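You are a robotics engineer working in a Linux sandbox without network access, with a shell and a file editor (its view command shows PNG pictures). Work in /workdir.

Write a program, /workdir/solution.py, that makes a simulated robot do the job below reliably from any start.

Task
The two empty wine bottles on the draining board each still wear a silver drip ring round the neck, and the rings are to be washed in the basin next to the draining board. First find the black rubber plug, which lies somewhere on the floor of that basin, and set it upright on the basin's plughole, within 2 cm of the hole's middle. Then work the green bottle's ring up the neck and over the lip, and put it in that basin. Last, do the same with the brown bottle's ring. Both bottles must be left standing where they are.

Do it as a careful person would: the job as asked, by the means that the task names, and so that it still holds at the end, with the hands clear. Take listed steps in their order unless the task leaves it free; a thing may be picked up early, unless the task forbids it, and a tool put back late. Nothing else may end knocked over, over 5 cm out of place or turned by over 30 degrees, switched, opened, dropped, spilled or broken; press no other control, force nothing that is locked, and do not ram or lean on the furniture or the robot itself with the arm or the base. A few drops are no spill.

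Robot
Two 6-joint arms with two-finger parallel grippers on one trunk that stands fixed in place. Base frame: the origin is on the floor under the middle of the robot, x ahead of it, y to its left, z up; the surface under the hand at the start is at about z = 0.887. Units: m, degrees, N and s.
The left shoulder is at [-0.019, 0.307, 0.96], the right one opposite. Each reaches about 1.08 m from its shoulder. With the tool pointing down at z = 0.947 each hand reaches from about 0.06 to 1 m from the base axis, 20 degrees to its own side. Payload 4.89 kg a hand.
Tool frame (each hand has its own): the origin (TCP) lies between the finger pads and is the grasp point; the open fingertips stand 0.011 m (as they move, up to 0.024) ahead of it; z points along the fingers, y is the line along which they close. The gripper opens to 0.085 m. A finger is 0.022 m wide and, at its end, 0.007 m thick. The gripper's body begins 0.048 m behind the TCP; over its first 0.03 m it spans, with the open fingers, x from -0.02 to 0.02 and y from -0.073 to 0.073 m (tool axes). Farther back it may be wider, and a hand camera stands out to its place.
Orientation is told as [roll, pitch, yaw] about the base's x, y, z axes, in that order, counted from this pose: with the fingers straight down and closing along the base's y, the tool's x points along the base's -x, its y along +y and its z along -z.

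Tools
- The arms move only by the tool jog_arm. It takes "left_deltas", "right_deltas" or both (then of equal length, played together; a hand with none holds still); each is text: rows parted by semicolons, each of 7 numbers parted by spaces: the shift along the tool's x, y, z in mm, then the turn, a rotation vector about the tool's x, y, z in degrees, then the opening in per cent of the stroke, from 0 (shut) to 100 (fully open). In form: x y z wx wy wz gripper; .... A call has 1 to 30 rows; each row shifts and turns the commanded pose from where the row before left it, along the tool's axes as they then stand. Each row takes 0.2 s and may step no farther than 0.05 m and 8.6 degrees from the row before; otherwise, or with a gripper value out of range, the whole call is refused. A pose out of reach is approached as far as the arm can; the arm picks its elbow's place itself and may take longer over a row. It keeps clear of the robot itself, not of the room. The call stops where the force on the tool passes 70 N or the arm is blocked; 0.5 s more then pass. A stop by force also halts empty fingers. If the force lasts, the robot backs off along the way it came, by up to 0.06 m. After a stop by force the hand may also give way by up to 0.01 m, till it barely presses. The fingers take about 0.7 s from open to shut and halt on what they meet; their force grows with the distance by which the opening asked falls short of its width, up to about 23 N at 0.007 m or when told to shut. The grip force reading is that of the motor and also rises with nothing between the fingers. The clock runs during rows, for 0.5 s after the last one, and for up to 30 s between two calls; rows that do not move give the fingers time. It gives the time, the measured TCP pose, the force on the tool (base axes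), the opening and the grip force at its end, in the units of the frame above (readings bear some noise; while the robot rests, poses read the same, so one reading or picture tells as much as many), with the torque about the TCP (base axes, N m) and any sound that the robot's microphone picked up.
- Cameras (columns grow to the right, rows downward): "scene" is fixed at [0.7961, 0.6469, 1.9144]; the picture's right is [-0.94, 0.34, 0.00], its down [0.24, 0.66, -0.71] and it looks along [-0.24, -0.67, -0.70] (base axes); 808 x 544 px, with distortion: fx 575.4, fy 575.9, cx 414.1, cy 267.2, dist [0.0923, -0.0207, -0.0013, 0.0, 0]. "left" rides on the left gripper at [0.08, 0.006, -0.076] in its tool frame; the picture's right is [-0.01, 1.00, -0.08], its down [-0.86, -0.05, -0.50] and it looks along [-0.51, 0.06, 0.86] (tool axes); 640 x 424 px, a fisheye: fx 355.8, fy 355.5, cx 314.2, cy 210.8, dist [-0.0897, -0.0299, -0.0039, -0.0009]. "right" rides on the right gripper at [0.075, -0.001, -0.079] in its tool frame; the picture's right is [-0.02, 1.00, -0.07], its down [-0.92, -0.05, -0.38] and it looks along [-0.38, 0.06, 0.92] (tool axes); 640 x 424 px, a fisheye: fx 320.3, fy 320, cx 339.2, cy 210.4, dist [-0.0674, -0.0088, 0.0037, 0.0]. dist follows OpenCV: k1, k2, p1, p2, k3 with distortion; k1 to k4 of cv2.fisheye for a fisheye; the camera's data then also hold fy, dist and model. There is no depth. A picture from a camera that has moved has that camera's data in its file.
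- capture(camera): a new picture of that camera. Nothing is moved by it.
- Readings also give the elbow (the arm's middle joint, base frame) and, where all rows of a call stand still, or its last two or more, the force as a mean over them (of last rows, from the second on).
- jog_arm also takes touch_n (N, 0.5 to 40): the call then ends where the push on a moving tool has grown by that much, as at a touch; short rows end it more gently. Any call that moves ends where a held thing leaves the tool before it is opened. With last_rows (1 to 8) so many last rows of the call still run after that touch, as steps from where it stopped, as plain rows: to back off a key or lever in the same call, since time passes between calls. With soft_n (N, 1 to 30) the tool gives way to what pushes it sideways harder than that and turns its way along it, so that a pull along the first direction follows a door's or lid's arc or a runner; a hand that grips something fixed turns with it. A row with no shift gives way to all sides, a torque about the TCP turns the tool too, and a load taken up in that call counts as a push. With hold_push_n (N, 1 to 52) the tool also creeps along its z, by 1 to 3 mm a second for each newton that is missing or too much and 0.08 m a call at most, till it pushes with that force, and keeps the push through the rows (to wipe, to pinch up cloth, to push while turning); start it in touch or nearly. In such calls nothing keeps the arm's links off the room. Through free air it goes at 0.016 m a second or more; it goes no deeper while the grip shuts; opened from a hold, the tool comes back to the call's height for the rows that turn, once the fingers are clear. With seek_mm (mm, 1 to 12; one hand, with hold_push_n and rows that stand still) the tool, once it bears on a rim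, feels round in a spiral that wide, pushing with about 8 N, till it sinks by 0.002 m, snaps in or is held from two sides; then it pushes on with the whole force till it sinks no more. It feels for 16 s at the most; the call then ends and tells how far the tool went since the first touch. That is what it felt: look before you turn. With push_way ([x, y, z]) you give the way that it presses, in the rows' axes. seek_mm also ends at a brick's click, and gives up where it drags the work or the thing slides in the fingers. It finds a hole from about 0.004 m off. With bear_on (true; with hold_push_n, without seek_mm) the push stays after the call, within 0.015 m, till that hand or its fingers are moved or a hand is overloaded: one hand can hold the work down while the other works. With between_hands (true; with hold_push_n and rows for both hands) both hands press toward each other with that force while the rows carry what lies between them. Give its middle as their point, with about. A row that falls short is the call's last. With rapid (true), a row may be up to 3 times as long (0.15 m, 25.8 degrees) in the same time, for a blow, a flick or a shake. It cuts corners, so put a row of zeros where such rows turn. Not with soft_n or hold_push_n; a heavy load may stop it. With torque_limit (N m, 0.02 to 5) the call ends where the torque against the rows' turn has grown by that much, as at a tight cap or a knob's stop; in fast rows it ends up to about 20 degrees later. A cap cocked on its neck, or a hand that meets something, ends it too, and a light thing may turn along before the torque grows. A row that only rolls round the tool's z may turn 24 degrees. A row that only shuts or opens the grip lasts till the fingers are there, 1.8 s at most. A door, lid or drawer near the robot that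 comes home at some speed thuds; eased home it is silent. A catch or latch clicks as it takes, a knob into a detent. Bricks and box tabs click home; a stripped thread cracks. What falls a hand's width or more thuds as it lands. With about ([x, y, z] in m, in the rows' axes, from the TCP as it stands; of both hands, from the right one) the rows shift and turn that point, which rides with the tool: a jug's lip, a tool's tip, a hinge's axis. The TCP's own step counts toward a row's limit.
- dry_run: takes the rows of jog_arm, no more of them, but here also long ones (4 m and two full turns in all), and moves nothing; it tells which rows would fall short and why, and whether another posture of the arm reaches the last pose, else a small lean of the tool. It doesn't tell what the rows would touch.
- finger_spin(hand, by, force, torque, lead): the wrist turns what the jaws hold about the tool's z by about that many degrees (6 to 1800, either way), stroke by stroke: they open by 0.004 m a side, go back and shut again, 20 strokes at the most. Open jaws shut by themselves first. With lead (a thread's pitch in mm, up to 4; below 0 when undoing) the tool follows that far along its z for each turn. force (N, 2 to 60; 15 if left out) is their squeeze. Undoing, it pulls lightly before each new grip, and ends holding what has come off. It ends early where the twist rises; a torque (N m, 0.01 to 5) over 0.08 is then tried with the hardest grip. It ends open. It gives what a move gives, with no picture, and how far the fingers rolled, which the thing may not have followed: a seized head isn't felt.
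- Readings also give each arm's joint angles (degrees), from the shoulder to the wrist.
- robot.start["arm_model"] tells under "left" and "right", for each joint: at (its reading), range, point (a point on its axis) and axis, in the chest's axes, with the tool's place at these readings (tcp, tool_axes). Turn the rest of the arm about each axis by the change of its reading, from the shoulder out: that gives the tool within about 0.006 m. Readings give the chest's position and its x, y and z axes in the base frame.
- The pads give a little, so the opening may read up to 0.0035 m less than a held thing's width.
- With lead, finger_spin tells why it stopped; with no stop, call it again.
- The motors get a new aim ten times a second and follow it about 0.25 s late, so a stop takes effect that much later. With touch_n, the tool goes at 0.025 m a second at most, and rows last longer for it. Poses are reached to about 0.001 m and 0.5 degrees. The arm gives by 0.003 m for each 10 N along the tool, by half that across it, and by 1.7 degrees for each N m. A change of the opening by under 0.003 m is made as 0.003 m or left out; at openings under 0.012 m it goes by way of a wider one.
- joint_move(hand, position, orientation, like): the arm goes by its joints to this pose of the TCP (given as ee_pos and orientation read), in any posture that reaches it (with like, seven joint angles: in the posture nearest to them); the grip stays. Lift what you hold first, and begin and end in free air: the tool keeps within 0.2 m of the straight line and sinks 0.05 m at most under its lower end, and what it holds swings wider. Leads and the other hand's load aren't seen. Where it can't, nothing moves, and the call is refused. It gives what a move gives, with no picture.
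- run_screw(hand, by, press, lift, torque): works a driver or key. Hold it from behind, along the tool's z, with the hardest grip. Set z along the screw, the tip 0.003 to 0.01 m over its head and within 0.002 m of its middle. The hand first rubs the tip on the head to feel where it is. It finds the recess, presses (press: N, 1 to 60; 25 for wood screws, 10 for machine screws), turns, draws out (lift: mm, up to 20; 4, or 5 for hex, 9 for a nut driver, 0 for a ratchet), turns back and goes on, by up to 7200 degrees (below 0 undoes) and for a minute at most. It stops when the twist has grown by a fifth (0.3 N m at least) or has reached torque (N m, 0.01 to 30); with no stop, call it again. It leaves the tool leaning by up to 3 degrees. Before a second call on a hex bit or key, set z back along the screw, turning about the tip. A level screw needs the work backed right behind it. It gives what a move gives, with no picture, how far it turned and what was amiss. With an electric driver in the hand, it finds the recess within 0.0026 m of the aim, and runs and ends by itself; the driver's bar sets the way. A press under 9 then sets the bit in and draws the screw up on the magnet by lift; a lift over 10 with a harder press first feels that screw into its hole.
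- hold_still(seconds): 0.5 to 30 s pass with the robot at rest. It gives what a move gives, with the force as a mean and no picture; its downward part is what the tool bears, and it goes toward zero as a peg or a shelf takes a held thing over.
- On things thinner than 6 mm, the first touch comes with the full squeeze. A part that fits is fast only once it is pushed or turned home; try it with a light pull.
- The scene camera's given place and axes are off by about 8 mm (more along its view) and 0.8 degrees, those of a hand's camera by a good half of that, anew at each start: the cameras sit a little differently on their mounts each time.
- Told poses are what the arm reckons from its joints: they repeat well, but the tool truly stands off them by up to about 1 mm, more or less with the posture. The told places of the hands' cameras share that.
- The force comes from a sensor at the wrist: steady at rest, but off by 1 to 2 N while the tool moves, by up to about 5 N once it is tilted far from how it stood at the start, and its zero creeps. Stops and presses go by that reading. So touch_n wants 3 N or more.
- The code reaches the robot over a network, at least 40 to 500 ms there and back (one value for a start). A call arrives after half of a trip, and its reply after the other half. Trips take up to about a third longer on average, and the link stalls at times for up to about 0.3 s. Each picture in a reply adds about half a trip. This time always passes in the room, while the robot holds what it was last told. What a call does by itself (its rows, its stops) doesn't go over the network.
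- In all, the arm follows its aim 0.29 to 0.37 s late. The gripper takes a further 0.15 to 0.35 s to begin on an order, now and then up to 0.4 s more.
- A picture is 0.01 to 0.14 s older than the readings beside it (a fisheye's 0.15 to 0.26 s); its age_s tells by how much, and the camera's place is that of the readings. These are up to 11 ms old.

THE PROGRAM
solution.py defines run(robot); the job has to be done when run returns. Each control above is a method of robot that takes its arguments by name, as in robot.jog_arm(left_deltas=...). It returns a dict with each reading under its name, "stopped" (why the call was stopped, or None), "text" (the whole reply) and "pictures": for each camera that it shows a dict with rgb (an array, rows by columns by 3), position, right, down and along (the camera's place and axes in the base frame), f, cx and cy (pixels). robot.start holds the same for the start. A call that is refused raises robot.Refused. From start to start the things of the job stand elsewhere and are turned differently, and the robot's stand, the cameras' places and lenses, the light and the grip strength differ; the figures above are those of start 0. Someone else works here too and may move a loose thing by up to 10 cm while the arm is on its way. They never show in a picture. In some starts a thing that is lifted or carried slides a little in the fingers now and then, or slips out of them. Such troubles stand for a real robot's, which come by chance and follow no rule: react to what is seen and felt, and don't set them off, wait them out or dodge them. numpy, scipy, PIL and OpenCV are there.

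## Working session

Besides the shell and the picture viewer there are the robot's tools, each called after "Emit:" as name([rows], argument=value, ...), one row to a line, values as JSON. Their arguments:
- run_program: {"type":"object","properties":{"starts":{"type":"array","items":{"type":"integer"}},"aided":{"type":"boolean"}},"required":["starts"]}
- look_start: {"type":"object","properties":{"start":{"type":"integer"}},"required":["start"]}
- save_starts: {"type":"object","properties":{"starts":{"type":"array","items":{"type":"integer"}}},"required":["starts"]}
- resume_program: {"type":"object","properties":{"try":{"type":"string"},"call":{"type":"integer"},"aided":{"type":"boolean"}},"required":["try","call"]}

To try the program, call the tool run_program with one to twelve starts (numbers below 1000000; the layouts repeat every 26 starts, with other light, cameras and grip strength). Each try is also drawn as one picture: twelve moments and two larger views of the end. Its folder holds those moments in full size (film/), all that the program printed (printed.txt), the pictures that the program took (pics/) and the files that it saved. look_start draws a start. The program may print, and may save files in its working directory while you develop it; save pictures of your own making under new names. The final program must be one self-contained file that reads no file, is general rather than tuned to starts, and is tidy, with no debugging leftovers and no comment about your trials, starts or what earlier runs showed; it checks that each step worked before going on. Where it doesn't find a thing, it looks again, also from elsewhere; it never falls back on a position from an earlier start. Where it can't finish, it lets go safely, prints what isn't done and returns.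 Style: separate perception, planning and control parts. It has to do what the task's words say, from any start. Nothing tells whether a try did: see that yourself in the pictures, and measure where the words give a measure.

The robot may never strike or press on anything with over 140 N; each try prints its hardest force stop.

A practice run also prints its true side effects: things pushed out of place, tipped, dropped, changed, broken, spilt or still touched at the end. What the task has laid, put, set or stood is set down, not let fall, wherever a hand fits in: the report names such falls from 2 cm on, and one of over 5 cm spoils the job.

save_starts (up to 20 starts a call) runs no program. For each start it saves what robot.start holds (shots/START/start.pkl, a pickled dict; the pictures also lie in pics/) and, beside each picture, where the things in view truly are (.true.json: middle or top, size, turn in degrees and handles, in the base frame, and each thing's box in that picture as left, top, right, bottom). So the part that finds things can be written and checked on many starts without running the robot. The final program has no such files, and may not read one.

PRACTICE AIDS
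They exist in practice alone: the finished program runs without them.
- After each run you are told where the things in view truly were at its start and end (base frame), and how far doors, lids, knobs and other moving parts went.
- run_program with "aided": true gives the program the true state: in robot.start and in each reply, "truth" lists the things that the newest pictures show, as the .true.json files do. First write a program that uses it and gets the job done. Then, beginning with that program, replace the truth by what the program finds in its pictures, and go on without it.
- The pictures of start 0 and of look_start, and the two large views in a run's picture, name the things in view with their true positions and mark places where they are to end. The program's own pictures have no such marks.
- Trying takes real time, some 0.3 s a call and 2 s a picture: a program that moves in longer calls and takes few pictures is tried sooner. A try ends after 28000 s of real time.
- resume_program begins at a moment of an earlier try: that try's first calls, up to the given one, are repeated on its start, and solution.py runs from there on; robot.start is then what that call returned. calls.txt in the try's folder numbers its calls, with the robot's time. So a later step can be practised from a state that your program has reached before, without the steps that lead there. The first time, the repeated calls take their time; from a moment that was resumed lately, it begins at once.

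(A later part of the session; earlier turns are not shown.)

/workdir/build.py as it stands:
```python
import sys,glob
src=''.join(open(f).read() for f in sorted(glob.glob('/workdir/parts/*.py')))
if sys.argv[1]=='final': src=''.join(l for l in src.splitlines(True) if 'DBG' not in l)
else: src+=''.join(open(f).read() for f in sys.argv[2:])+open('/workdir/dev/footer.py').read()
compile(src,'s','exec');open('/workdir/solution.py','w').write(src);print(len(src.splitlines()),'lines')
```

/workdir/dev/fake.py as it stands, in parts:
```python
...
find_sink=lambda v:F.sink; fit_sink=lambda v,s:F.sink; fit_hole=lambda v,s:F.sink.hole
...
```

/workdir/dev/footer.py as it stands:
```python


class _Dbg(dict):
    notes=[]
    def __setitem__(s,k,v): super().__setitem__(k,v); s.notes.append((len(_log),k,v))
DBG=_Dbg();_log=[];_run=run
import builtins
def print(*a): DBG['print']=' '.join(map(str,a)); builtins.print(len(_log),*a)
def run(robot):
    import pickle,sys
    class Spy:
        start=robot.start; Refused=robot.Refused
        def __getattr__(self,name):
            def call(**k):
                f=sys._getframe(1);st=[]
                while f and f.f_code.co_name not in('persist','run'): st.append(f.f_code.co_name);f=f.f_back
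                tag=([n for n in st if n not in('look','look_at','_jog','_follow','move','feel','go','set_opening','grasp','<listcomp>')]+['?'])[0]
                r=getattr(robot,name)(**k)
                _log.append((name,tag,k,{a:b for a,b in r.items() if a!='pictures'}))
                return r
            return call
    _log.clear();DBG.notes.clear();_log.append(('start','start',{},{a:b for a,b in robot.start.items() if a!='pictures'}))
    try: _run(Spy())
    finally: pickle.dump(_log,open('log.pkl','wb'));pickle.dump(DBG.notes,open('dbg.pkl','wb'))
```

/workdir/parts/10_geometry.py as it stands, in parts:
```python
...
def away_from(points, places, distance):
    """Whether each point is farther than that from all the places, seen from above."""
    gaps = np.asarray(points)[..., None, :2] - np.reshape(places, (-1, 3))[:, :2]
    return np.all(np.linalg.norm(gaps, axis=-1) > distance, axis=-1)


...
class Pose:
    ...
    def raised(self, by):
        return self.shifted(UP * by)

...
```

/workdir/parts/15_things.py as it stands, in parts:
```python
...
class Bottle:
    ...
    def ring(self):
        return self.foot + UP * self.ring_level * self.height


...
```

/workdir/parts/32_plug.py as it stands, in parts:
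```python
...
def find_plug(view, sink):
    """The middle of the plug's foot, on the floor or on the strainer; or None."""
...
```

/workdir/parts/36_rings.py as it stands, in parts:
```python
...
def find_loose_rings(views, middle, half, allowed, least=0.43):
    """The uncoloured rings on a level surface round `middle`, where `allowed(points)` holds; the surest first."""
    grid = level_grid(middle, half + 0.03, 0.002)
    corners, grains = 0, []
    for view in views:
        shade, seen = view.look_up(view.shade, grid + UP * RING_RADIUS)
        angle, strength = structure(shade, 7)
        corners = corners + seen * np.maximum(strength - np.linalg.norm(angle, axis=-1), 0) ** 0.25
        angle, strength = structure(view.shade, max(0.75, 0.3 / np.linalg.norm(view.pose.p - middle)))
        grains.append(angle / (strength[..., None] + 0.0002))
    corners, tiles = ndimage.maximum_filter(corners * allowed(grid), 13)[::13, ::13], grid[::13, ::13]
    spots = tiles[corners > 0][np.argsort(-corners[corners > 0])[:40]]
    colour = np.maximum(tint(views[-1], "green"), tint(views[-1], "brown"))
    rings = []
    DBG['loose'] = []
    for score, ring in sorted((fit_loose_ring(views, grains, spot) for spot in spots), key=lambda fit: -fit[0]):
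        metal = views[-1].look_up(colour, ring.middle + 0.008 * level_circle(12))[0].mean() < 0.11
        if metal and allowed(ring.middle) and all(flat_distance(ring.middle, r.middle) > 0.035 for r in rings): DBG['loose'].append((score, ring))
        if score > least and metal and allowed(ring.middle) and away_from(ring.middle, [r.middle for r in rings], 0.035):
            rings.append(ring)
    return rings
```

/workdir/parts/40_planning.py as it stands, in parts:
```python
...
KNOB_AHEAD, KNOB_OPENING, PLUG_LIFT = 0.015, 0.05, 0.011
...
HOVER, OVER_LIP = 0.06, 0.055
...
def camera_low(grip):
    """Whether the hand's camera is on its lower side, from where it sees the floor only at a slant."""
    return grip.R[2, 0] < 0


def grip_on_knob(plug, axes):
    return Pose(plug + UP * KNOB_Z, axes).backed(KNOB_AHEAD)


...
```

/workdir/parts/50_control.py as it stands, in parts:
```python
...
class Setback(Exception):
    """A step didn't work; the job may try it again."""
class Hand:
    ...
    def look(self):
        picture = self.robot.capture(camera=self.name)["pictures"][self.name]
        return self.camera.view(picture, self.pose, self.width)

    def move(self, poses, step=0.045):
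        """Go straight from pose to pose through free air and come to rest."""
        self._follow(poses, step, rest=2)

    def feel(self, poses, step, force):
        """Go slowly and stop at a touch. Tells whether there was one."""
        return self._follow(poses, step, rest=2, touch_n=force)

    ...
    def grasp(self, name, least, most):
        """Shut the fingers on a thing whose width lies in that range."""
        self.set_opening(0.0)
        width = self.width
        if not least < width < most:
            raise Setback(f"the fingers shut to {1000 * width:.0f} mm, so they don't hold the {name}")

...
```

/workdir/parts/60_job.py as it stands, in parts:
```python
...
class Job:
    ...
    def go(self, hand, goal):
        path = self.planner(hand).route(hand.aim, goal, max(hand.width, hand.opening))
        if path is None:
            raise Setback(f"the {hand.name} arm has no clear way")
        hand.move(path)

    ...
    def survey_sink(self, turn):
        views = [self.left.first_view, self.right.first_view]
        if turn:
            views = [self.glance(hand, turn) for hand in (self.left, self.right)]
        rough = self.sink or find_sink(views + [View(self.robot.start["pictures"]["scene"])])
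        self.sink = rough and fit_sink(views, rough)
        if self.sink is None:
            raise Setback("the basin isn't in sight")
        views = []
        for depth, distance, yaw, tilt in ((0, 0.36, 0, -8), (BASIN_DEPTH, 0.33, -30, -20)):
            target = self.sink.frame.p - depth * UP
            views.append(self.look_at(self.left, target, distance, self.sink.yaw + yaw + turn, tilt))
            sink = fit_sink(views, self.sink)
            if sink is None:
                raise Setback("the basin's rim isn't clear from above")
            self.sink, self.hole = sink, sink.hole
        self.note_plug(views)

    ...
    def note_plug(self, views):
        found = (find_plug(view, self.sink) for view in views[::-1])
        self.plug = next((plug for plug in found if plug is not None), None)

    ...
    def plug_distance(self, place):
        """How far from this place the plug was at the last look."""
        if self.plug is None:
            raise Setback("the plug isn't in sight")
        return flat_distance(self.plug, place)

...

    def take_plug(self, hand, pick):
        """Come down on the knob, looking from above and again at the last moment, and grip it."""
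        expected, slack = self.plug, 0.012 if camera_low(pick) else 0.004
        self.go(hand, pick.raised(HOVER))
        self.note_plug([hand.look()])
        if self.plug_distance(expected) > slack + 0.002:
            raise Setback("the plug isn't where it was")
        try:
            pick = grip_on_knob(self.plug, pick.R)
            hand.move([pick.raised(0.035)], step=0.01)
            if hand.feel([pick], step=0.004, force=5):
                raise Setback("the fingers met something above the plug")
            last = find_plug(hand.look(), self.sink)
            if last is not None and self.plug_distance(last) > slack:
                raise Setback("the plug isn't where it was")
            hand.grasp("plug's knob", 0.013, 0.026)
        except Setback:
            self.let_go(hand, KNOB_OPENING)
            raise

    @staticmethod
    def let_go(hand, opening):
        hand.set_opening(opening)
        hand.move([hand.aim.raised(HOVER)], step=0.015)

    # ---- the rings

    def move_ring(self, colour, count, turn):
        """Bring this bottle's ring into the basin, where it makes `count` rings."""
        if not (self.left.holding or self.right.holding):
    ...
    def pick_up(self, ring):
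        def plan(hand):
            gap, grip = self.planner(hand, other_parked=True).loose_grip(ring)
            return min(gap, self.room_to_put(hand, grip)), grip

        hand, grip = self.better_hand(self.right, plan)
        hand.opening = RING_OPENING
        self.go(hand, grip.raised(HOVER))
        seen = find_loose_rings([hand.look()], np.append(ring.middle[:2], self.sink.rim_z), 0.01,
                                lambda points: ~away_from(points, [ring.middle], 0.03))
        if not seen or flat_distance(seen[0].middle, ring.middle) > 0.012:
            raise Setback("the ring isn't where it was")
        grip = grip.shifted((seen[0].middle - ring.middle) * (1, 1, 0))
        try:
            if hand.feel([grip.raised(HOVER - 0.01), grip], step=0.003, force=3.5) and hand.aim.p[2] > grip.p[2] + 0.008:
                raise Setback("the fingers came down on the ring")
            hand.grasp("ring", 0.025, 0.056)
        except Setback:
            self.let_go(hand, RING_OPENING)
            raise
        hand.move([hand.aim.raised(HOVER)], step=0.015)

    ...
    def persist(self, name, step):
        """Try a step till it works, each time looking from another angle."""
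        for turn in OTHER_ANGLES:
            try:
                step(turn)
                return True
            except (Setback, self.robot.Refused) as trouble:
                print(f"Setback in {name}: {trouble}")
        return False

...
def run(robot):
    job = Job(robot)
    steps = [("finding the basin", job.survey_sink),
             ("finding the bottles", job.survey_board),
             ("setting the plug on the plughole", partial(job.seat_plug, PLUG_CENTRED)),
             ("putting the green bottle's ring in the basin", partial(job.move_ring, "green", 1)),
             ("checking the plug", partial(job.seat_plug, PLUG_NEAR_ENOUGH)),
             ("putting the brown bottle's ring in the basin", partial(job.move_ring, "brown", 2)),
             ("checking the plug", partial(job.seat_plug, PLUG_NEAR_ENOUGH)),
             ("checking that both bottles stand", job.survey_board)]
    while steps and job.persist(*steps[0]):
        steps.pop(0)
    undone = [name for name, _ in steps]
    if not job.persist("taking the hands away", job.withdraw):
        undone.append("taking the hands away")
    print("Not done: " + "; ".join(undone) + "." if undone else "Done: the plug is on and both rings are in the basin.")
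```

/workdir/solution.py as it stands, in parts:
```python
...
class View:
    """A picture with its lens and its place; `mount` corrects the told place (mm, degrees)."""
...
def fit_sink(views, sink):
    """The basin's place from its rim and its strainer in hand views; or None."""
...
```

View /workdir/pics/m.png

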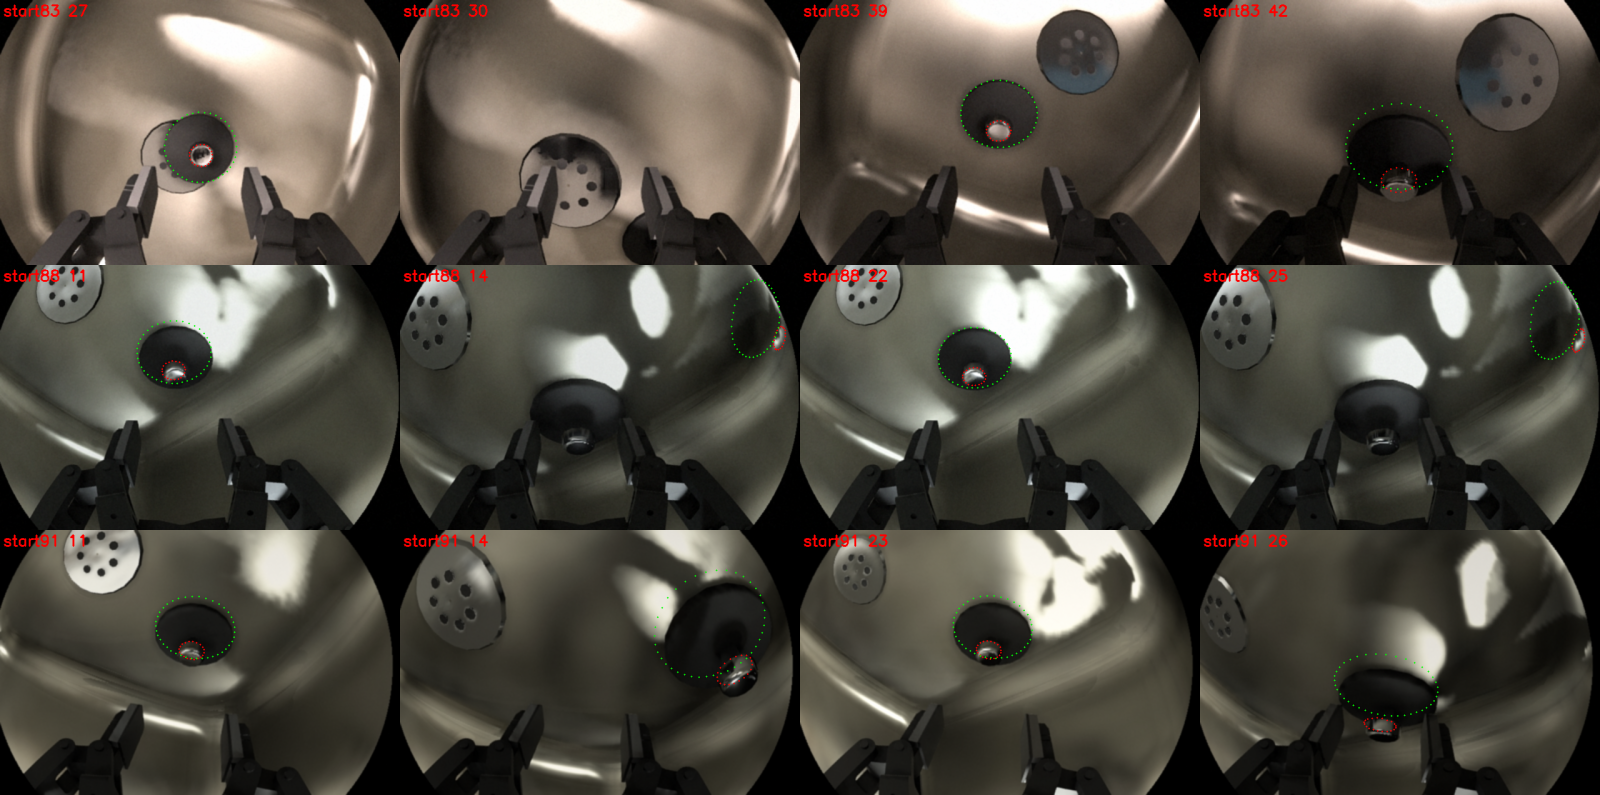

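```bash
cd /workdir; python - <<'E'
import re
p='parts/60_job.py';s=open(p).read()
a=s.index("    def take_plug(self");b=s.index("    @staticmethod\n    def let_go")
s=s[:a]+'''    def take_plug(self, hand, pick):
        """Come down on the knob, looking from above and again at the last moment, and grip it."""
        expected, sees_well = self.plug, not camera_low(pick)
        self.go(hand, pick.raised(HOVER))
        self.note_plug([hand.look()])
        if self.plug_distance(expected) > (0.006 if sees_well else 0.012):
            raise Setback("the plug isn't where it was")
        try:
            pick = grip_on_knob(self.plug if sees_well else expected, pick.R)
            hand.move([pick.raised(0.035)], step=0.01)
            if hand.feel([pick], step=0.004, force=5):
                raise Setback("the fingers met something above the plug")
            last = find_plug(hand.look(), self.sink) if sees_well else None
            if last is not None and 0.006 < self.plug_distance(last) < KNOB_OPENING:
                raise Setback("the knob isn't squarely between the fingers")
            hand.grasp("plug's knob", 0.013, 0.026)
        except Setback:
            self.let_go(hand, KNOB_OPENING)
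            raise

'''+s[b:]
s=s.replace('''lambda points: ~away_from(points, [ring.middle], 0.03))''','''lambda points: ~away_from(points, [ring.middle], 0.03), least=0.3)''')
s=s.replace('''            if hand.feel([grip.raised(HOVER - 0.01), grip], step=0.003, force=3.5) and hand.aim.p[2] > grip.p[2] + 0.008:
''','''            touched = hand.feel([grip.raised(HOVER - 0.01), grip], step=0.003, force=3.5)
            if touched and hand.aim.p[2] > grip.p[2] + 0.008:
''')
open(p,'w').write(s)
p='dev/footer.py';s=open(p).read()
s=s.replace("pickle.dump(DBG.notes,","pickle.dump([(n,k,[(x,r.middle,r.axis) for x,r in v] if k=='loose' else v) for n,k,v in DBG.notes],")
open(p,'w').write(s)
E
cat parts/30_sink.py parts/34_bottles.py; awk 'length>120{print FILENAME": "FNR}' parts/*.py
```

```text
def level_grid(middle, half, cell):
    """Points of a level square round `middle`; rows run along x, columns along y."""
    steps = np.arange(-half, half + cell / 2, cell)
    return middle + np.stack(np.meshgrid(steps, steps, [0.0], indexing="ij"), axis=-1)[:, :, 0]


def edge_field(view, grid, faint):
    """The way in which it gets brighter at each grid point; short where the step is faint."""
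    shade, seen = view.look_up(view.shade, grid)
    slope = np.stack(np.gradient(cv2.GaussianBlur(shade, (0, 0), 1.0)), axis=-1)
    seen = ndimage.binary_erosion(seen, iterations=2)
    return slope * (seen / (np.linalg.norm(slope, axis=-1) + faint))[..., None]


def outline_map(edges, offsets, normals):
    """How well an outline (offsets in cells) round each grid point is darker inside: -1 to 1."""
    cells = np.round(offsets[:, :2]).astype(int)
    half = np.abs(cells).max()
    kernel = np.zeros((2 * half + 1, 2 * half + 1, 2))
    np.add.at(kernel, tuple((cells + half).T), normals[:, :2] / len(cells))
    return sum(cv2.filter2D(edges[..., k], -1, kernel[..., k], borderType=cv2.BORDER_CONSTANT) for k in (0, 1))


def peak(score, grid):
    best = np.unravel_index(np.argmax(score), score.shape)
    return float(score[best]), grid[best].copy()


# ---- the hand's own fingers, which tell how its camera really sits

def fingertip_z(width):
    return np.sqrt(0.0559 ** 2 - (width / 2 - 0.0064) ** 2) - 0.0304


def finger_edges(width):
    """Straight edges of the fingertips in the tool frame, each with the sign of its step."""
    tip = fingertip_z(width)
    for side in (-1, 1):
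        pad, inner, outer = side * (width / 2 + np.array([0.00015, 0.0017, 0.0069]))
        yield np.linspace((0.01125, inner, tip - 0.005), (0.01125, inner, tip - 0.035), 20), -side
        yield np.linspace((0.01125, outer, tip - 0.015), (0.01125, outer, tip - 0.031), 12), side
        yield np.linspace((0.01125, inner, tip - 0.0374), (0.01125, outer, tip - 0.0374), 8)[1:-1], -side
        yield np.linspace((0.01125, inner, tip - 0.003), (0.01125, outer, tip - 0.003), 8)[1:-1], 0
        yield np.linspace((0.007, pad, tip), (-0.007, pad, tip), 12), side
        yield np.linspace((-0.0106, pad, tip - 0.005), (-0.0106, pad, tip - 0.034), 14), side


def fit_mount(view, tool, width):
    """The correction of a hand camera's told place that puts the fingers where it shows them."""
    spread = np.array([3.0, 3.0, 8.0, 0.3, 0.3, 0.3])
    edges = [(tool.to_base(points), rise) for points, rise in finger_edges(width)]

    def outline(mount):
        pose = view.mounted(mount)
        return [Curve(view, view.grey, view.project(points, pose), rise) for points, rise in edges]

    def contrast(curve):
        right, left = (sample(view.shade, curve.pixels + d * curve.normals() + shifts[:, None]) for d in (3, -3))
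        return np.clip(curve.rise * (right - left), -0.4, 0.4).sum(axis=1)

    def misfit(mount):
        return np.append((np.concatenate([c.pixels for c in outline(mount)]) - matched) / 10, mount / spread)

    shifts = np.array(list(product(range(-44, 45, 2), repeat=2)), float)
    told = outline(np.zeros(6))
    matched = np.concatenate([np.concatenate([c.pixels for c in finger]) + shifts[sum(map(contrast, finger)).argmax()]
                              for finger in (told[:6], told[6:])])
    fits = [fit_outline(outline, np.zeros(6), spread, (7, 4, 2.5, 2), start)
            for start in (least_squares(misfit, np.zeros(6)).x, np.zeros(6))]
    mount, shares = max(fits, key=lambda fit: fit[1].mean())
    return mount, float(shares.mean())


def hide_fingers(view, tool, width):
    tip, half = fingertip_z(width), width / 2
    for side in (-1, 1):
        for ys, zs, x in (((half - 0.001, half + 0.012), (tip - 0.04, tip + 0.001), 0.0125),
                          ((half - 0.003, half + 0.03), (tip - 0.055, tip - 0.03), 0.02),
                          ((0.008, 0.075), (-0.06, tip - 0.045), 0.02)):
            view.hide(tool.to_base(list(product((-x, x), side * np.array(ys), zs))))


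class HandCamera:
    """Makes views of a hand's pictures; it learns its mount from the open fingers in them."""

    def __init__(self):
        self.mount, self.sureness, self.fits_left, self.in_tool = np.zeros(6), 0.5, 5, None

    def view(self, picture, tool, width):
        if self.sureness < 0.85 and self.fits_left and width > 0.08:
            self.fits_left -= 1
            mount, sureness = fit_mount(View(picture), tool, width)
            if sureness > self.sureness:
                self.mount, self.sureness = mount, sureness
        view = View(picture, self.mount)
        hide_fingers(view, tool, width)
        self.in_tool = Pose(tool.to_local(view.pose.p), tool.R.T @ view.pose.R)
        return view


# ---- the basin, its plughole and the plug

def basin_rim():
    """Points of the rim in the sink's frame, anticlockwise from above, and their outward normals."""
    ways = level_circle(24)
    corners = np.sign(ways + 1e-6 * np.roll(ways, 1, axis=0)), np.sign(ways + 1e-6 * np.roll(ways, -1, axis=0))
    points, normals = [], []
    for way, first, last in zip(ways, *corners):
        middles = np.linspace(first, last, 1 if np.array_equal(first, last) else 24)
        points += list(middles * np.append(BASIN_HALF - BASIN_CORNER, 0) + BASIN_CORNER * way)
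        normals += [way] * len(middles)
    return np.array(points), np.array(normals)


def find_sink(views):
    """The twin basins anywhere before the robot, roughly; or None."""
    cell = 0.008
    grid = level_grid(np.array([0.7, 0.1, COUNTER_Z]), 1.0, cell)
    edges = sum(cv2.GaussianBlur(edge_field(view, grid, 0.08), (0, 0), 0.8) for view in views) / len(views)
    points, normals = basin_rim()
    points, normals = np.vstack([points, points + (0, NEXT_BASIN_Y, 0)]), np.vstack([normals, normals])
    score, middle, yaw = max(((*peak(outline_map(edges, points @ turn_z(-yaw) / cell, normals @ turn_z(-yaw)), grid),
                               yaw) for yaw in np.arange(-30, 31, 1.5)), key=lambda found: found[0])
    DBG['sink'] = score
    return Sink(Pose(middle, turn_z(yaw))) if score > 0.12 else None


def fit_sink(views, sink):
    """The basin's place from its rim and its strainer in hand views; or None."""
    rim, strainer = basin_rim()[0] - 0.0015 * UP, STRAINER_RADIUS * level_circle(40) + (0.002 - BASIN_DEPTH) * UP

    def outline(q, parts=(rim, strainer)):
        return [Curve(view, view.grey, view.project(Pose(q[:3], turn_z(q[3])).to_base(points)), 1)
                for points in parts for view in views]

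    guess, spread = [*sink.frame.p[:2], COUNTER_Z, sink.yaw], [0.03, 0.03, 0.01, 3]
    rough, _ = fit_outline(lambda q: outline(q, [rim]), guess, spread, (16, 9, 5))
    q, shares = fit_outline(outline, guess, spread, (5, 4), rough)
    return Sink(Pose(q[:3], turn_z(q[3]))) if shares[:len(views)].max() > 0.35 else None


# ---- the bottles and the rings on them

def tint(view, colour):
    """How much greener, or redder, than the picture as a whole each pixel is."""
    red, green, blue = np.moveaxis(np.log(cv2.GaussianBlur(view.rgb, (0, 0), 0.8) + 12), -1, 0)
    usual = (view.visible > 0) & (view.rgb.max(axis=2) < 245) & (view.grey > 30)
    greener, bluer = (d - np.median(d[usual]) for d in (green - red, blue - green))
    return greener - 3 * np.maximum(bluer, 0) if colour == "green" else -greener


def glass_likeness(view, colour):
    darker = np.median(view.shade[view.visible > 0]) - view.shade
    return np.clip(tint(view, colour) / 0.1 - 0.3, 0, 1) * np.clip(0.4 + 1.5 * darker, 0.15, 1)


def find_bottle(views, sink, colour):
    """The bottle of this colour anywhere on the draining board, roughly; or None."""
    feet = sink.frame.to_base(list(product(np.arange(COUNTER_LOW[0] + 0.03, COUNTER_HIGH[0] - 0.03, 0.008),
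                                           np.arange(COUNTER_LOW[1] + 0.03, -BASIN_HALF[1], 0.008), [0.0])))
    models = [Bottle(colour, np.zeros(3), height) for height in (0.27, 0.29, 0.31)]
    levels = np.array([0.02, 0.1, 0.3, 0.5, 0.56, 0.62, 0.68, 0.9, 0.96])
    score, weight = np.zeros((len(models), len(feet))), np.full((len(models), len(feet)), 4.0)
    for view in views:
        glass, across = glass_likeness(view, colour), unit(np.cross(UP, feet - view.pose.p))
        for k, model in enumerate(models):
            r = model.radius_at(levels * model.height)
            aside = np.stack([-r - 0.012, -0.55 * r, 0.55 * r, r + 0.012], axis=1)[..., None]
            axis = feet[:, None] + np.outer(levels * model.height, UP)
            like, seen = view.look_up(glass, axis[:, :, None] + aside * across[:, None, None])
            seen = seen[..., 1:3].all(axis=-1)
            score[k] += (like @ [-0.3, 0.5, 0.5, -0.3] * seen).sum(axis=1)
            weight[k] += seen.sum(axis=1)
    k, spot = np.unravel_index(np.argmax(score / weight), score.shape)
    DBG['bottle'] = (score / weight)[k, spot], (score / weight)[:, np.linalg.norm(feet - feet[spot], axis=1) > 0.09].max()
    return replace(models[k], foot=feet[spot]) if (score / weight)[k, spot] > 0.15 else None


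def round_axis(view, foot, z, radius, angle):
    """Points round an upright axis, with the angle (radians) counted from the camera's side."""
    front = unit((view.pose.p - foot) * (1, 1, 0))
    z, radius, angle = (np.asarray(a, float)[..., None] for a in (z, radius, angle))
    return foot + z * UP + radius * (np.cos(angle) * front + np.sin(angle) * np.cross(UP, front))


def flanks(view, foot, z, radius):
    """The two outlines of a cone round an upright axis; each has the cone on its right side."""
    slope = (radius[-1] - radius[0]) / (z[-1] - z[0])
    cosine = (radius + slope * (view.pose.p[2] - foot[2] - z)) / flat_distance(view.pose.p, foot)
    angle = np.arccos(np.clip(cosine, -0.95, 0.95))
    return (view.project(round_axis(view, foot, z, radius, -angle)),
            view.project(round_axis(view, foot, z, radius, angle))[::-1])


def glass_image(view, colour):
    return 4 * tint(view, colour) - view.grey / 100


def bottle_outline(view, image, bottle, neck=(0.87, 0.96)):
    lines = [view.project(round_axis(view, bottle.foot, bottle.height, bottle.lip_radius, np.linspace(-0.9, 0.9, 10)))]
    for low, high, count in ((0.3, 0.55, 8), (0.59, 0.71, 12), (*neck, 16)):
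        z = np.linspace(low, high, count) * bottle.height
        lines += flanks(view, bottle.foot, z, bottle.radius_at(z))
    return [Curve(view, image, line, 1) for line in lines]


def fit_bottle(views, bottle):
    """The bottle's place and size from its outline, and for each view the share of it that was seen."""
    images = [glass_image(view, bottle.colour) for view in views]

    def model(q):
        return replace(bottle, foot=np.append(q[:2], bottle.foot[2]), height=q[2], radius=q[3], neck_radius=q[4])

    def outline(q):
        return [curve for view, image in zip(views, images) for curve in bottle_outline(view, image, model(q))]

    guess = np.array([*bottle.foot[:2], bottle.height, bottle.radius, bottle.neck_radius])
    fits = [fit_outline(outline, guess, [0.012, 0.012, 0.015, 0.0015, 0.0005], (10, 6, 4, 2),
                        guess + (0, 0, taller, 0, 0)) for taller in (0, 0.018, -0.012)]
    q, shares = max(fits, key=lambda fit: fit[1].mean())
    return model(q), shares.reshape(len(views), -1).mean(axis=1)


def measure_bottle(views, sink, colour):
    """The bottle of this colour, if at least two of the views show its outline; else None."""
    bottle = find_bottle(views, sink, colour) if len(views) > 1 else None
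    if bottle is None:
        return None
    bottle, shares = fit_bottle(views, bottle)
    DBG['measure_' + colour] = shares
    return bottle if np.sort(shares)[-2] > 0.4 else None


def bottle_shift(view, bottle, neck=(0.87, 0.96)):
    """How far a close view shows the bottle from its measured place; None if it isn't near there."""
    image = glass_image(view, bottle.colour)

    def outline(shift):
        return bottle_outline(view, image, replace(bottle, foot=bottle.foot + shift), neck)[1:]

    shift, shares = fit_outline(outline, np.zeros(3), [0.002, 0.002, 0.002], (24, 12, 6, 4), slack=3)
    in_sight = sum(view.shows(curve.pixels).mean() for curve in outline(shift))
    DBG['shift'] = shares.sum() / max(in_sight, 2), in_sight
    return shift if shares.sum() > 0.55 * max(in_sight, 2) else None


def hide_bottle(view, bottle):
    for levels in ((0, 0.57, 0.775), (0.775, 1)):
        view.hide(np.vstack([bottle.foot + z * UP + (bottle.radius_at(z) + 0.006) * level_circle(16)
                             for z in np.multiply(levels, bottle.height)]))


def find_ring_on(views, bottle):
    """The bottle with its ring's height, told by the two edges that cross the neck; or None if it is bare."""
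    step = 0.0005
    z = np.arange(0.68 * bottle.height, 0.99 * bottle.height, step)
    crossing = []
    for view in views:
        points = round_axis(view, bottle.foot, z[:, None], RING_RADIUS, np.linspace(-0.45, 0.45, 15))
        colour, seen = view.look_up(np.log(view.rgb + 12), points)
        slope = np.linalg.norm(ndimage.gaussian_filter1d(colour, 1.5, axis=0, order=1), axis=-1)
        crossing.append((seen * slope / (slope + 0.08)).mean(axis=1))
    crossing = np.mean(crossing, axis=0)
    score, low, high = max((min(crossing[k], crossing[k + n]) + 0.2 * max(crossing[k], crossing[k + n]), z[k], z[k + n])
                           for n in range(int(0.025 / step), int(0.035 / step)) for k in range(len(z) - n))
    DBG['ring'] = score, high - low
    return replace(bottle, ring_level=(low + high) / 2 / bottle.height) if score > 0.35 else None


parts/34_bottles.py: 34
parts/36_rings.py: 60
parts/36_rings.py: 61
```

```bash
cd /workdir; python - <<'E'
p='parts/36_rings.py';s=open(p).read()
s=s.replace('''        if score > least and metal and allowed(ring.middle) and away_from(ring.middle, [r.middle for r in rings], 0.035):
''','''        another = away_from(ring.middle, [known.middle for known in rings], 0.035)
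        if score > least and metal and another and allowed(ring.middle):
''')
open(p,'w').write(s)
p='parts/60_job.py';s=open(p).read()
s=s.replace('''        rough = self.sink or find_sink(views + [View(self.robot.start["pictures"]["scene"])])
        self.sink = rough and fit_sink(views, rough)
        if self.sink is None:
            raise Setback("the basin isn't in sight")
        views = []
''','''        rough = find_sink(views + [View(self.robot.start["pictures"]["scene"])]) or self.sink
        sink = rough and fit_sink(views, rough)
        if sink is None:
            raise Setback("the basin isn't in sight")
        self.sink, views = sink, []
''')
s=s.replace('''    if not job.persist("taking the hands away", job.withdraw):''','''    if job.sink and not job.persist("taking the hands away", job.withdraw):''')
s=s.replace("except (Setback, self.robot.Refused) as trouble","except (Setback, ValueError, self.robot.Refused) as trouble")
open(p,'w').write(s)
E
python build.py dev; cd dev; time python fake.py 0 3 0 2>&1 | tail -8 | cut -c1-200; cd ..; python build.py final; python -m pyflakes solution.py 2>&1 | head; awk 'length>120{print FNR}' solution.py; grep -n -i "dbg\|pickle\|open(\|truth" solution.py
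```

```text
1554 lines
0 618 13 (0.0083, 'let_go') lp lg rb [[-12, -6], [-20, -25], [-19, -55]] [0.75 0.02] [] Done: th
1 567 4 (0.0267, 'let_go') lp rg rb [[-3, 6], [-6, -35], [8, -49]] [0.79 0.08] [] Done: th
2 549 5 (0.0138, 'let_go') lp rg rb [[-6, -4], [0, -34], [15, -40]] [0.78 0.16] [] Done: th
1520 lines
python3.13: No module named pyflakes
real	0m22.428s
user	0m22.386s
sys	0m0.204s
```

Emit:
run_program(starts=[16,17,18,19,20,21,22,23,24,25])

```text
start 16: the program ran to its end; ended at 221 s after 88 calls; force stops 0; side effects: none; picture: runs/012_start16/film.png
truly, at the start (base frame, m): sink plug middle [0.74, 0.088, 0.662], turned 71.0 degrees; right sink bowl plughole top [0.731, -0.006, 0.647], turned -93.0 degrees; napkin ring middle [0.575, -0.315, 1.102], turned 78.0 degrees; right sink bowl middle [0.731, -0.006, 0.761], turned -93.0 degrees; napkin ring middle [0.692, -0.462, 1.102], turned -156.0 degrees; empty wine bottle middle [0.575, -0.315, 1.022], turned 78.0 degrees; empty wine bottle middle [0.692, -0.462, 1.022], turned -156.0 degrees
truly, at the end (base frame, m): sink plug middle [0.731, -0.006, 0.669], turned -33.0 degrees; right sink bowl plughole top [0.731, -0.006, 0.647], turned -93.0 degrees; napkin ring middle [0.666, -0.066, 0.663], turned -42.0 degrees; right sink bowl middle [0.731, -0.006, 0.761], turned -93.0 degrees; napkin ring middle [0.601, 0.096, 0.663], turned 13.0 degrees; empty wine bottle middle [0.575, -0.315, 1.022], turned 78.0 degrees; empty wine bottle middle [0.692, -0.462, 1.022], turned -156.0 degrees
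truly, parts that move: mixer spout turns from -45 (shut) to 45 (open) degrees: 19 at the start, 19 to 19 on the way, 19 at the end; mixer lever turns from 0 (shut) to 28 (open) degrees: -0 at the start, -0 to -0 on the way, -0 at the end; mixer head turns from -60 (shut) to 60 (open) degrees: -60 at the start, -60 to -60 on the way, -60 at the end; extractor switch turns from -10 (shut) to 10 (open) degrees: -10 at the start, -10 to -10 on the way, -10 at the end
Done: the plug is on and both rings are in the basin.

start 17: the program ran to its end; ended at 196 s after 89 calls; force stops 0; side effects: none; picture: runs/012_start17/film.png
truly, at the start (base frame, m): sink plug middle [0.695, 0.073, 0.67], turned -160.0 degrees; right sink bowl plughole top [0.78, 0.112, 0.656], turned -84.0 degrees; napkin ring middle [0.778, -0.243, 1.127], turned 30.0 degrees; right sink bowl middle [0.78, 0.112, 0.77], turned -84.0 degrees; napkin ring middle [0.834, -0.497, 1.127], turned 72.0 degrees; empty wine bottle middle [0.778, -0.243, 1.039], turned 30.0 degrees; empty wine bottle middle [0.834, -0.496, 1.039], turned 73.0 degrees
truly, at the end (base frame, m): sink plug middle [0.78, 0.112, 0.677], turned -164.0 degrees; right sink bowl plughole top [0.78, 0.112, 0.656], turned -84.0 degrees; napkin ring middle [0.65, 0.058, 0.67], turned -107.0 degrees; right sink bowl middle [0.78, 0.112, 0.77], turned -84.0 degrees; napkin ring middle [0.648, 0.17, 0.67], turned -106.0 degrees; empty wine bottle middle [0.778, -0.243, 1.039], turned 30.0 degrees; empty wine bottle middle [0.834, -0.496, 1.039], turned 73.0 degrees
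truly, parts that move: mixer spout turns from -45 (shut) to 45 (open) degrees: 19 at the start, 19 to 19 on the way, 19 at the end; mixer head turns from -60 (shut) to 60 (open) degrees: -60 at the start, -60 to -60 on the way, -60 at the end; mixer lever turns from 0 (shut) to 28 (open) degrees: -0 at the start, -0 to -0 on the way, -0 at the end
Done: the plug is on and both rings are in the basin.

start 18: the program ran to its end; ended at 207 s after 96 calls; force stops 0; side effects: none; picture: runs/012_start18/film.png
truly, at the start (base frame, m): sink plug middle [0.697, -0.067, 0.653], turned -26.0 degrees; right sink bowl plughole top [0.757, -0.005, 0.638], turned -90.0 degrees; napkin ring middle [0.588, -0.34, 1.126], turned 36.0 degrees; right sink bowl middle [0.757, -0.005, 0.752], turned -90.0 degrees; napkin ring middle [0.626, -0.602, 1.126], turned -125.0 degrees; empty wine bottle middle [0.588, -0.34, 1.034], turned 36.0 degrees; empty wine bottle middle [0.626, -0.602, 1.034], turned -125.0 degrees; wine cork middle [0.504, -0.54, 0.899], turned -99.0 degrees
truly, at the end (base frame, m): sink plug middle [0.757, -0.003, 0.659], turned -25.0 degrees; right sink bowl plughole top [0.757, -0.005, 0.638], turned -90.0 degrees; napkin ring middle [0.698, -0.076, 0.653], turned -77.0 degrees; right sink bowl middle [0.757, -0.005, 0.752], turned -90.0 degrees; napkin ring middle [0.624, 0.086, 0.653], turned 44.0 degrees; empty wine bottle middle [0.588, -0.34, 1.034], turned 36.0 degrees; empty wine bottle middle [0.626, -0.602, 1.034], turned -125.0 degrees
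truly, parts that move: mixer spout turns from -45 (shut) to 45 (open) degrees: 19 at the start, 19 to 19 on the way, 19 at the end; mixer lever turns from 0 (shut) to 28 (open) degrees: -0 at the start, -0 to -0 on the way, -0 at the end; mixer head turns from -60 (shut) to 60 (open) degrees: -60 at the start, -60 to -60 on the way, -60 at the end
Setback in setting the plug on the plughole: the plug isn't where it was
Done: the plug is on and both rings are in the basin.

start 19: the program ran to its end; ended at 196 s after 96 calls; force stops 0; side effects: none; picture: runs/012_start19/film.png
truly, at the start (base frame, m): sink plug middle [0.729, -0.026, 0.67], turned -94.0 degrees; right sink bowl plughole top [0.803, -0.049, 0.656], turned -92.0 degrees; napkin ring middle [0.63, -0.43, 1.112], turned -73.0 degrees; right sink bowl middle [0.803, -0.049, 0.77], turned -92.0 degrees; napkin ring middle [0.89, -0.554, 1.112], turned 93.0 degrees; empty wine bottle middle [0.63, -0.43, 1.033], turned -73.0 degrees; empty wine bottle middle [0.89, -0.554, 1.033], turned 93.0 degrees
truly, at the end (base frame, m): sink plug middle [0.803, -0.047, 0.677], turned -131.0 degrees; right sink bowl plughole top [0.803, -0.049, 0.656], turned -92.0 degrees; napkin ring middle [0.738, -0.114, 0.672], turned -165.0 degrees; right sink bowl middle [0.803, -0.049, 0.77], turned -92.0 degrees; napkin ring middle [0.668, 0.048, 0.672], turned -114.0 degrees; empty wine bottle middle [0.63, -0.43, 1.033], turned -73.0 degrees; empty wine bottle middle [0.89, -0.554, 1.033], turned 93.0 degrees
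truly, parts that move: mixer spout turns from -45 (shut) to 45 (open) degrees: 19 at the start, 19 to 19 on the way, 19 at the end; mixer head turns from -60 (shut) to 60 (open) degrees: -60 at the start, -60 to -60 on the way, -60 at the end; mixer lever turns from 0 (shut) to 28 (open) degrees: -0 at the start, -0 to -0 on the way, -0 at the end
Setback in setting the plug on the plughole: the plug isn't where it was
Done: the plug is on and both rings are in the basin.

start 20: the program ran to its end; ended at 298 s after 143 calls; force stops 0; side effects: none; picture: runs/012_start20/film.png
truly, at the start (base frame, m): sink plug middle [0.621, -0.008, 0.661], turned -55.0 degrees; right sink bowl plughole top [0.733, -0.033, 0.647], turned -93.0 degrees; napkin ring middle [0.756, -0.311, 1.131], turned 105.0 degrees; right sink bowl middle [0.733, -0.033, 0.761], turned -93.0 degrees; napkin ring middle [0.893, -0.39, 1.131], turned 25.0 degrees; empty wine bottle middle [0.756, -0.311, 1.039], turned 105.0 degrees; empty wine bottle middle [0.893, -0.39, 1.039], turned 25.0 degrees
truly, at the end (base frame, m): sink plug middle [0.731, -0.032, 0.668], turned -55.0 degrees; right sink bowl plughole top [0.733, -0.033, 0.647], turned -93.0 degrees; napkin ring middle [0.839, -0.063, 0.663], turned 44.0 degrees; right sink bowl middle [0.733, -0.033, 0.761], turned -93.0 degrees; napkin ring middle [0.667, -0.099, 0.663], turned -104.0 degrees; empty wine bottle middle [0.756, -0.311, 1.039], turned 105.0 degrees; empty wine bottle middle [0.894, -0.39, 1.039], turned 25.0 degrees
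truly, parts that move: mixer spout turns from -45 (shut) to 45 (open) degrees: 19 at the start, 19 to 19 on the way, 19 at the end; mixer lever turns from 0 (shut) to 28 (open) degrees: -0 at the start, -0 to -0 on the way, -0 at the end; mixer head turns from -60 (shut) to 60 (open) degrees: -60 at the start, -60 to -60 on the way, -60 at the end; extractor switch turns from -10 (shut) to 10 (open) degrees: -10 at the start, -10 to -10 on the way, -10 at the end
Setback in setting the plug on the plughole: the fingers shut to 0 mm, so they don't hold the plug's knob
Setback in putting the green bottle's ring in the basin: what the fingers held slipped out
Setback in putting the green bottle's ring in the basin: what the fingers held slipped out
Done: the plug is on and both rings are in the basin.

start 21: the program ran to its end; ended at 187 s after 87 calls; force stops 0; side effects: none; picture: runs/012_start21/film.png
truly, at the start (base frame, m): sink plug middle [0.697, 0.091, 0.659], turned 97.0 degrees; right sink bowl plughole top [0.76, 0.096, 0.644], turned -83.0 degrees; napkin ring middle [0.59, -0.343, 1.129], turned 165.0 degrees; right sink bowl middle [0.76, 0.096, 0.758], turned -83.0 degrees; napkin ring middle [0.851, -0.348, 1.129], turned 36.0 degrees; empty wine bottle middle [0.59, -0.343, 1.037], turned 165.0 degrees; empty wine bottle middle [0.851, -0.348, 1.037], turned 36.0 degrees
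truly, at the end (base frame, m): sink plug middle [0.758, 0.097, 0.665], turned 97.0 degrees; right sink bowl plughole top [0.76, 0.096, 0.644], turned -83.0 degrees; napkin ring middle [0.688, 0.022, 0.66], turned 58.0 degrees; right sink bowl middle [0.76, 0.096, 0.758], turned -83.0 degrees; napkin ring middle [0.621, 0.145, 0.66], turned 176.0 degrees; empty wine bottle middle [0.59, -0.343, 1.037], turned 165.0 degrees; empty wine bottle middle [0.851, -0.348, 1.037], turned 36.0 degrees
truly, parts that move: mixer spout turns from -45 (shut) to 45 (open) degrees: 19 at the start, 19 to 19 on the way, 19 at the end; mixer head turns from -60 (shut) to 60 (open) degrees: -60 at the start, -60 to -60 on the way, -60 at the end; mixer lever turns from 0 (shut) to 28 (open) degrees: -0 at the start, -0 to -0 on the way, -0 at the end; extractor switch turns from -10 (shut) to 10 (open) degrees: -10 at the start, -10 to -10 on the way, -10 at the end
Done: the plug is on and both rings are in the basin.

start 22: the program ran to its end; ended at 188 s after 87 calls; force stops 0; side effects: none; picture: runs/012_start22/film.png
truly, at the start (base frame, m): sink plug middle [0.685, 0.129, 0.652], turned -146.0 degrees; right sink bowl plughole top [0.772, 0.063, 0.637], turned -83.0 degrees; napkin ring middle [0.781, -0.233, 1.097], turned -17.0 degrees; right sink bowl middle [0.772, 0.063, 0.751], turned -83.0 degrees; napkin ring middle [0.972, -0.395, 1.097], turned 17.0 degrees; empty wine bottle middle [0.781, -0.233, 1.017], turned -17.0 degrees; empty wine bottle middle [0.972, -0.395, 1.017], turned 17.0 degrees
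truly, at the end (base frame, m): sink plug middle [0.773, 0.064, 0.658], turned -143.0 degrees; right sink bowl plughole top [0.772, 0.063, 0.637], turned -83.0 degrees; right sink bowl middle [0.772, 0.063, 0.751], turned -83.0 degrees; napkin ring middle [0.638, 0.044, 0.652], turned -124.0 degrees; empty wine bottle middle [0.781, -0.233, 1.017], turned -17.0 degrees; empty wine bottle middle [0.972, -0.396, 1.017], turned 17.0 degrees
truly, parts that move: mixer spout turns from -45 (shut) to 45 (open) degrees: 19 at the start, 19 to 19 on the way, 19 at the end; mixer lever turns from 0 (shut) to 28 (open) degrees: -0 at the start, -0 to -0 on the way, -0 at the end; mixer head turns from -60 (shut) to 60 (open) degrees: -60 at the start, -60 to -60 on the way, -60 at the end; extractor switch turns from -10 (shut) to 10 (open) degrees: -10 at the start, -10 to -10 on the way, -10 at the end
Done: the plug is on and both rings are in the basin.

start 23: the program ran to its end; ended at 238 s after 96 calls; force stops 0; side effects: none; picture: runs/012_start23/film.png
truly, at the start (base frame, m): sink plug middle [0.655, 0.027, 0.668], turned -137.0 degrees; right sink bowl plughole top [0.757, -0.017, 0.654], turned -94.0 degrees; napkin ring middle [0.524, -0.288, 1.12], turned 104.0 degrees; right sink bowl middle [0.757, -0.017, 0.768], turned -94.0 degrees; napkin ring middle [0.711, -0.397, 1.12], turned -100.0 degrees; empty wine bottle middle [0.524, -0.288, 1.037], turned 104.0 degrees; empty wine bottle middle [0.711, -0.397, 1.037], turned -100.0 degrees
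truly, at the end (base frame, m): sink plug middle [0.757, -0.016, 0.674], turned -137.0 degrees; right sink bowl plughole top [0.757, -0.017, 0.654], turned -94.0 degrees; napkin ring middle [0.62, -0.028, 0.669], turned -10.0 degrees; right sink bowl middle [0.757, -0.017, 0.768], turned -94.0 degrees; napkin ring middle [0.819, 0.073, 0.669], turned -130.0 degrees; empty wine bottle middle [0.524, -0.288, 1.037], turned 104.0 degrees; empty wine bottle middle [0.711, -0.397, 1.037], turned -100.0 degrees
truly, parts that move: mixer spout turns from -45 (shut) to 45 (open) degrees: 19 at the start, 19 to 19 on the way, 19 at the end; mixer lever turns from 0 (shut) to 28 (open) degrees: -0 at the start, -0 to -0 on the way, -0 at the end; mixer head turns from -60 (shut) to 60 (open) degrees: -60 at the start, -60 to -60 on the way, -60 at the end
Setback in putting the brown bottle's ring in the basin: the ring isn't seen in the basin
Done: the plug is on and both rings are in the basin.

start 24: the program ran to its end; ended at 244 s after 111 calls; force stops 0; side effects: none; picture: runs/012_start24/film.png
truly, at the start (base frame, m): sink plug middle [0.738, 0.092, 0.654], turned -4.0 degrees; right sink bowl plughole top [0.801, 0.071, 0.64], turned -84.0 degrees; napkin ring middle [0.772, -0.211, 1.093], turned -121.0 degrees; right sink bowl middle [0.801, 0.071, 0.754], turned -84.0 degrees; napkin ring middle [0.79, -0.356, 1.093], turned 20.0 degrees; empty wine bottle middle [0.772, -0.211, 1.014], turned -121.0 degrees; empty wine bottle middle [0.79, -0.356, 1.014], turned 20.0 degrees
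truly, at the end (base frame, m): sink plug middle [0.8, 0.071, 0.661], turned -4.0 degrees; right sink bowl plughole top [0.801, 0.071, 0.64], turned -84.0 degrees; napkin ring middle [0.674, -0.008, 0.654], turned 109.0 degrees; right sink bowl middle [0.801, 0.071, 0.754], turned -84.0 degrees; napkin ring middle [0.662, 0.128, 0.654], turned 110.0 degrees; empty wine bottle middle [0.772, -0.211, 1.014], turned -121.0 degrees; empty wine bottle middle [0.79, -0.356, 1.014], turned 20.0 degrees
truly, parts that move: mixer spout turns from -45 (shut) to 45 (open) degrees: 19 at the start, 19 to 19 on the way, 19 at the end; mixer lever turns from 0 (shut) to 28 (open) degrees: -0 at the start, -0 to -0 on the way, -0 at the end; mixer head turns from -60 (shut) to 60 (open) degrees: -60 at the start, -60 to -60 on the way, -60 at the end
Setback in putting the brown bottle's ring in the basin: what the fingers held slipped out
Done: the plug is on and both rings are in the basin.

start 25: the program ran to its end; ended at 187 s after 88 calls; force stops 0; side effects: none; picture: runs/012_start25/film.png
truly, at the start (base frame, m): sink plug middle [0.7, 0.097, 0.661], turned -135.0 degrees; right sink bowl plughole top [0.761, 0.081, 0.646], turned -83.0 degrees; napkin ring middle [0.641, -0.188, 1.111], turned 90.0 degrees; right sink bowl middle [0.761, 0.081, 0.76], turned -83.0 degrees; napkin ring middle [0.911, -0.329, 1.111], turned -14.0 degrees; empty wine bottle middle [0.641, -0.188, 1.027], turned 90.0 degrees; empty wine bottle middle [0.911, -0.329, 1.027], turned -14.0 degrees
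truly, at the end (base frame, m): sink plug middle [0.761, 0.082, 0.667], turned -135.0 degrees; right sink bowl plughole top [0.761, 0.081, 0.646], turned -83.0 degrees; napkin ring middle [0.632, 0.039, 0.661], turned -60.0 degrees; right sink bowl middle [0.761, 0.081, 0.76], turned -83.0 degrees; napkin ring middle [0.711, 0.01, 0.661], turned -90.0 degrees; empty wine bottle middle [0.641, -0.188, 1.027], turned 89.0 degrees; empty wine bottle middle [0.911, -0.329, 1.027], turned -14.0 degrees
truly, parts that move: mixer spout turns from -45 (shut) to 45 (open) degrees: 19 at the start, 19 to 19 on the way, 19 at the end; mixer lever turns from 0 (shut) to 28 (open) degrees: -0 at the start, -0 to -0 on the way, -0 at the end; mixer head turns from -60 (shut) to 60 (open) degrees: -60 at the start, -60 to -60 on the way, -60 at the end; extractor switch turns from -10 (shut) to 10 (open) degrees: -10 at the start, -10 to -10 on the way, -10 at the end
Done: the plug is on and both rings are in the basin.
```

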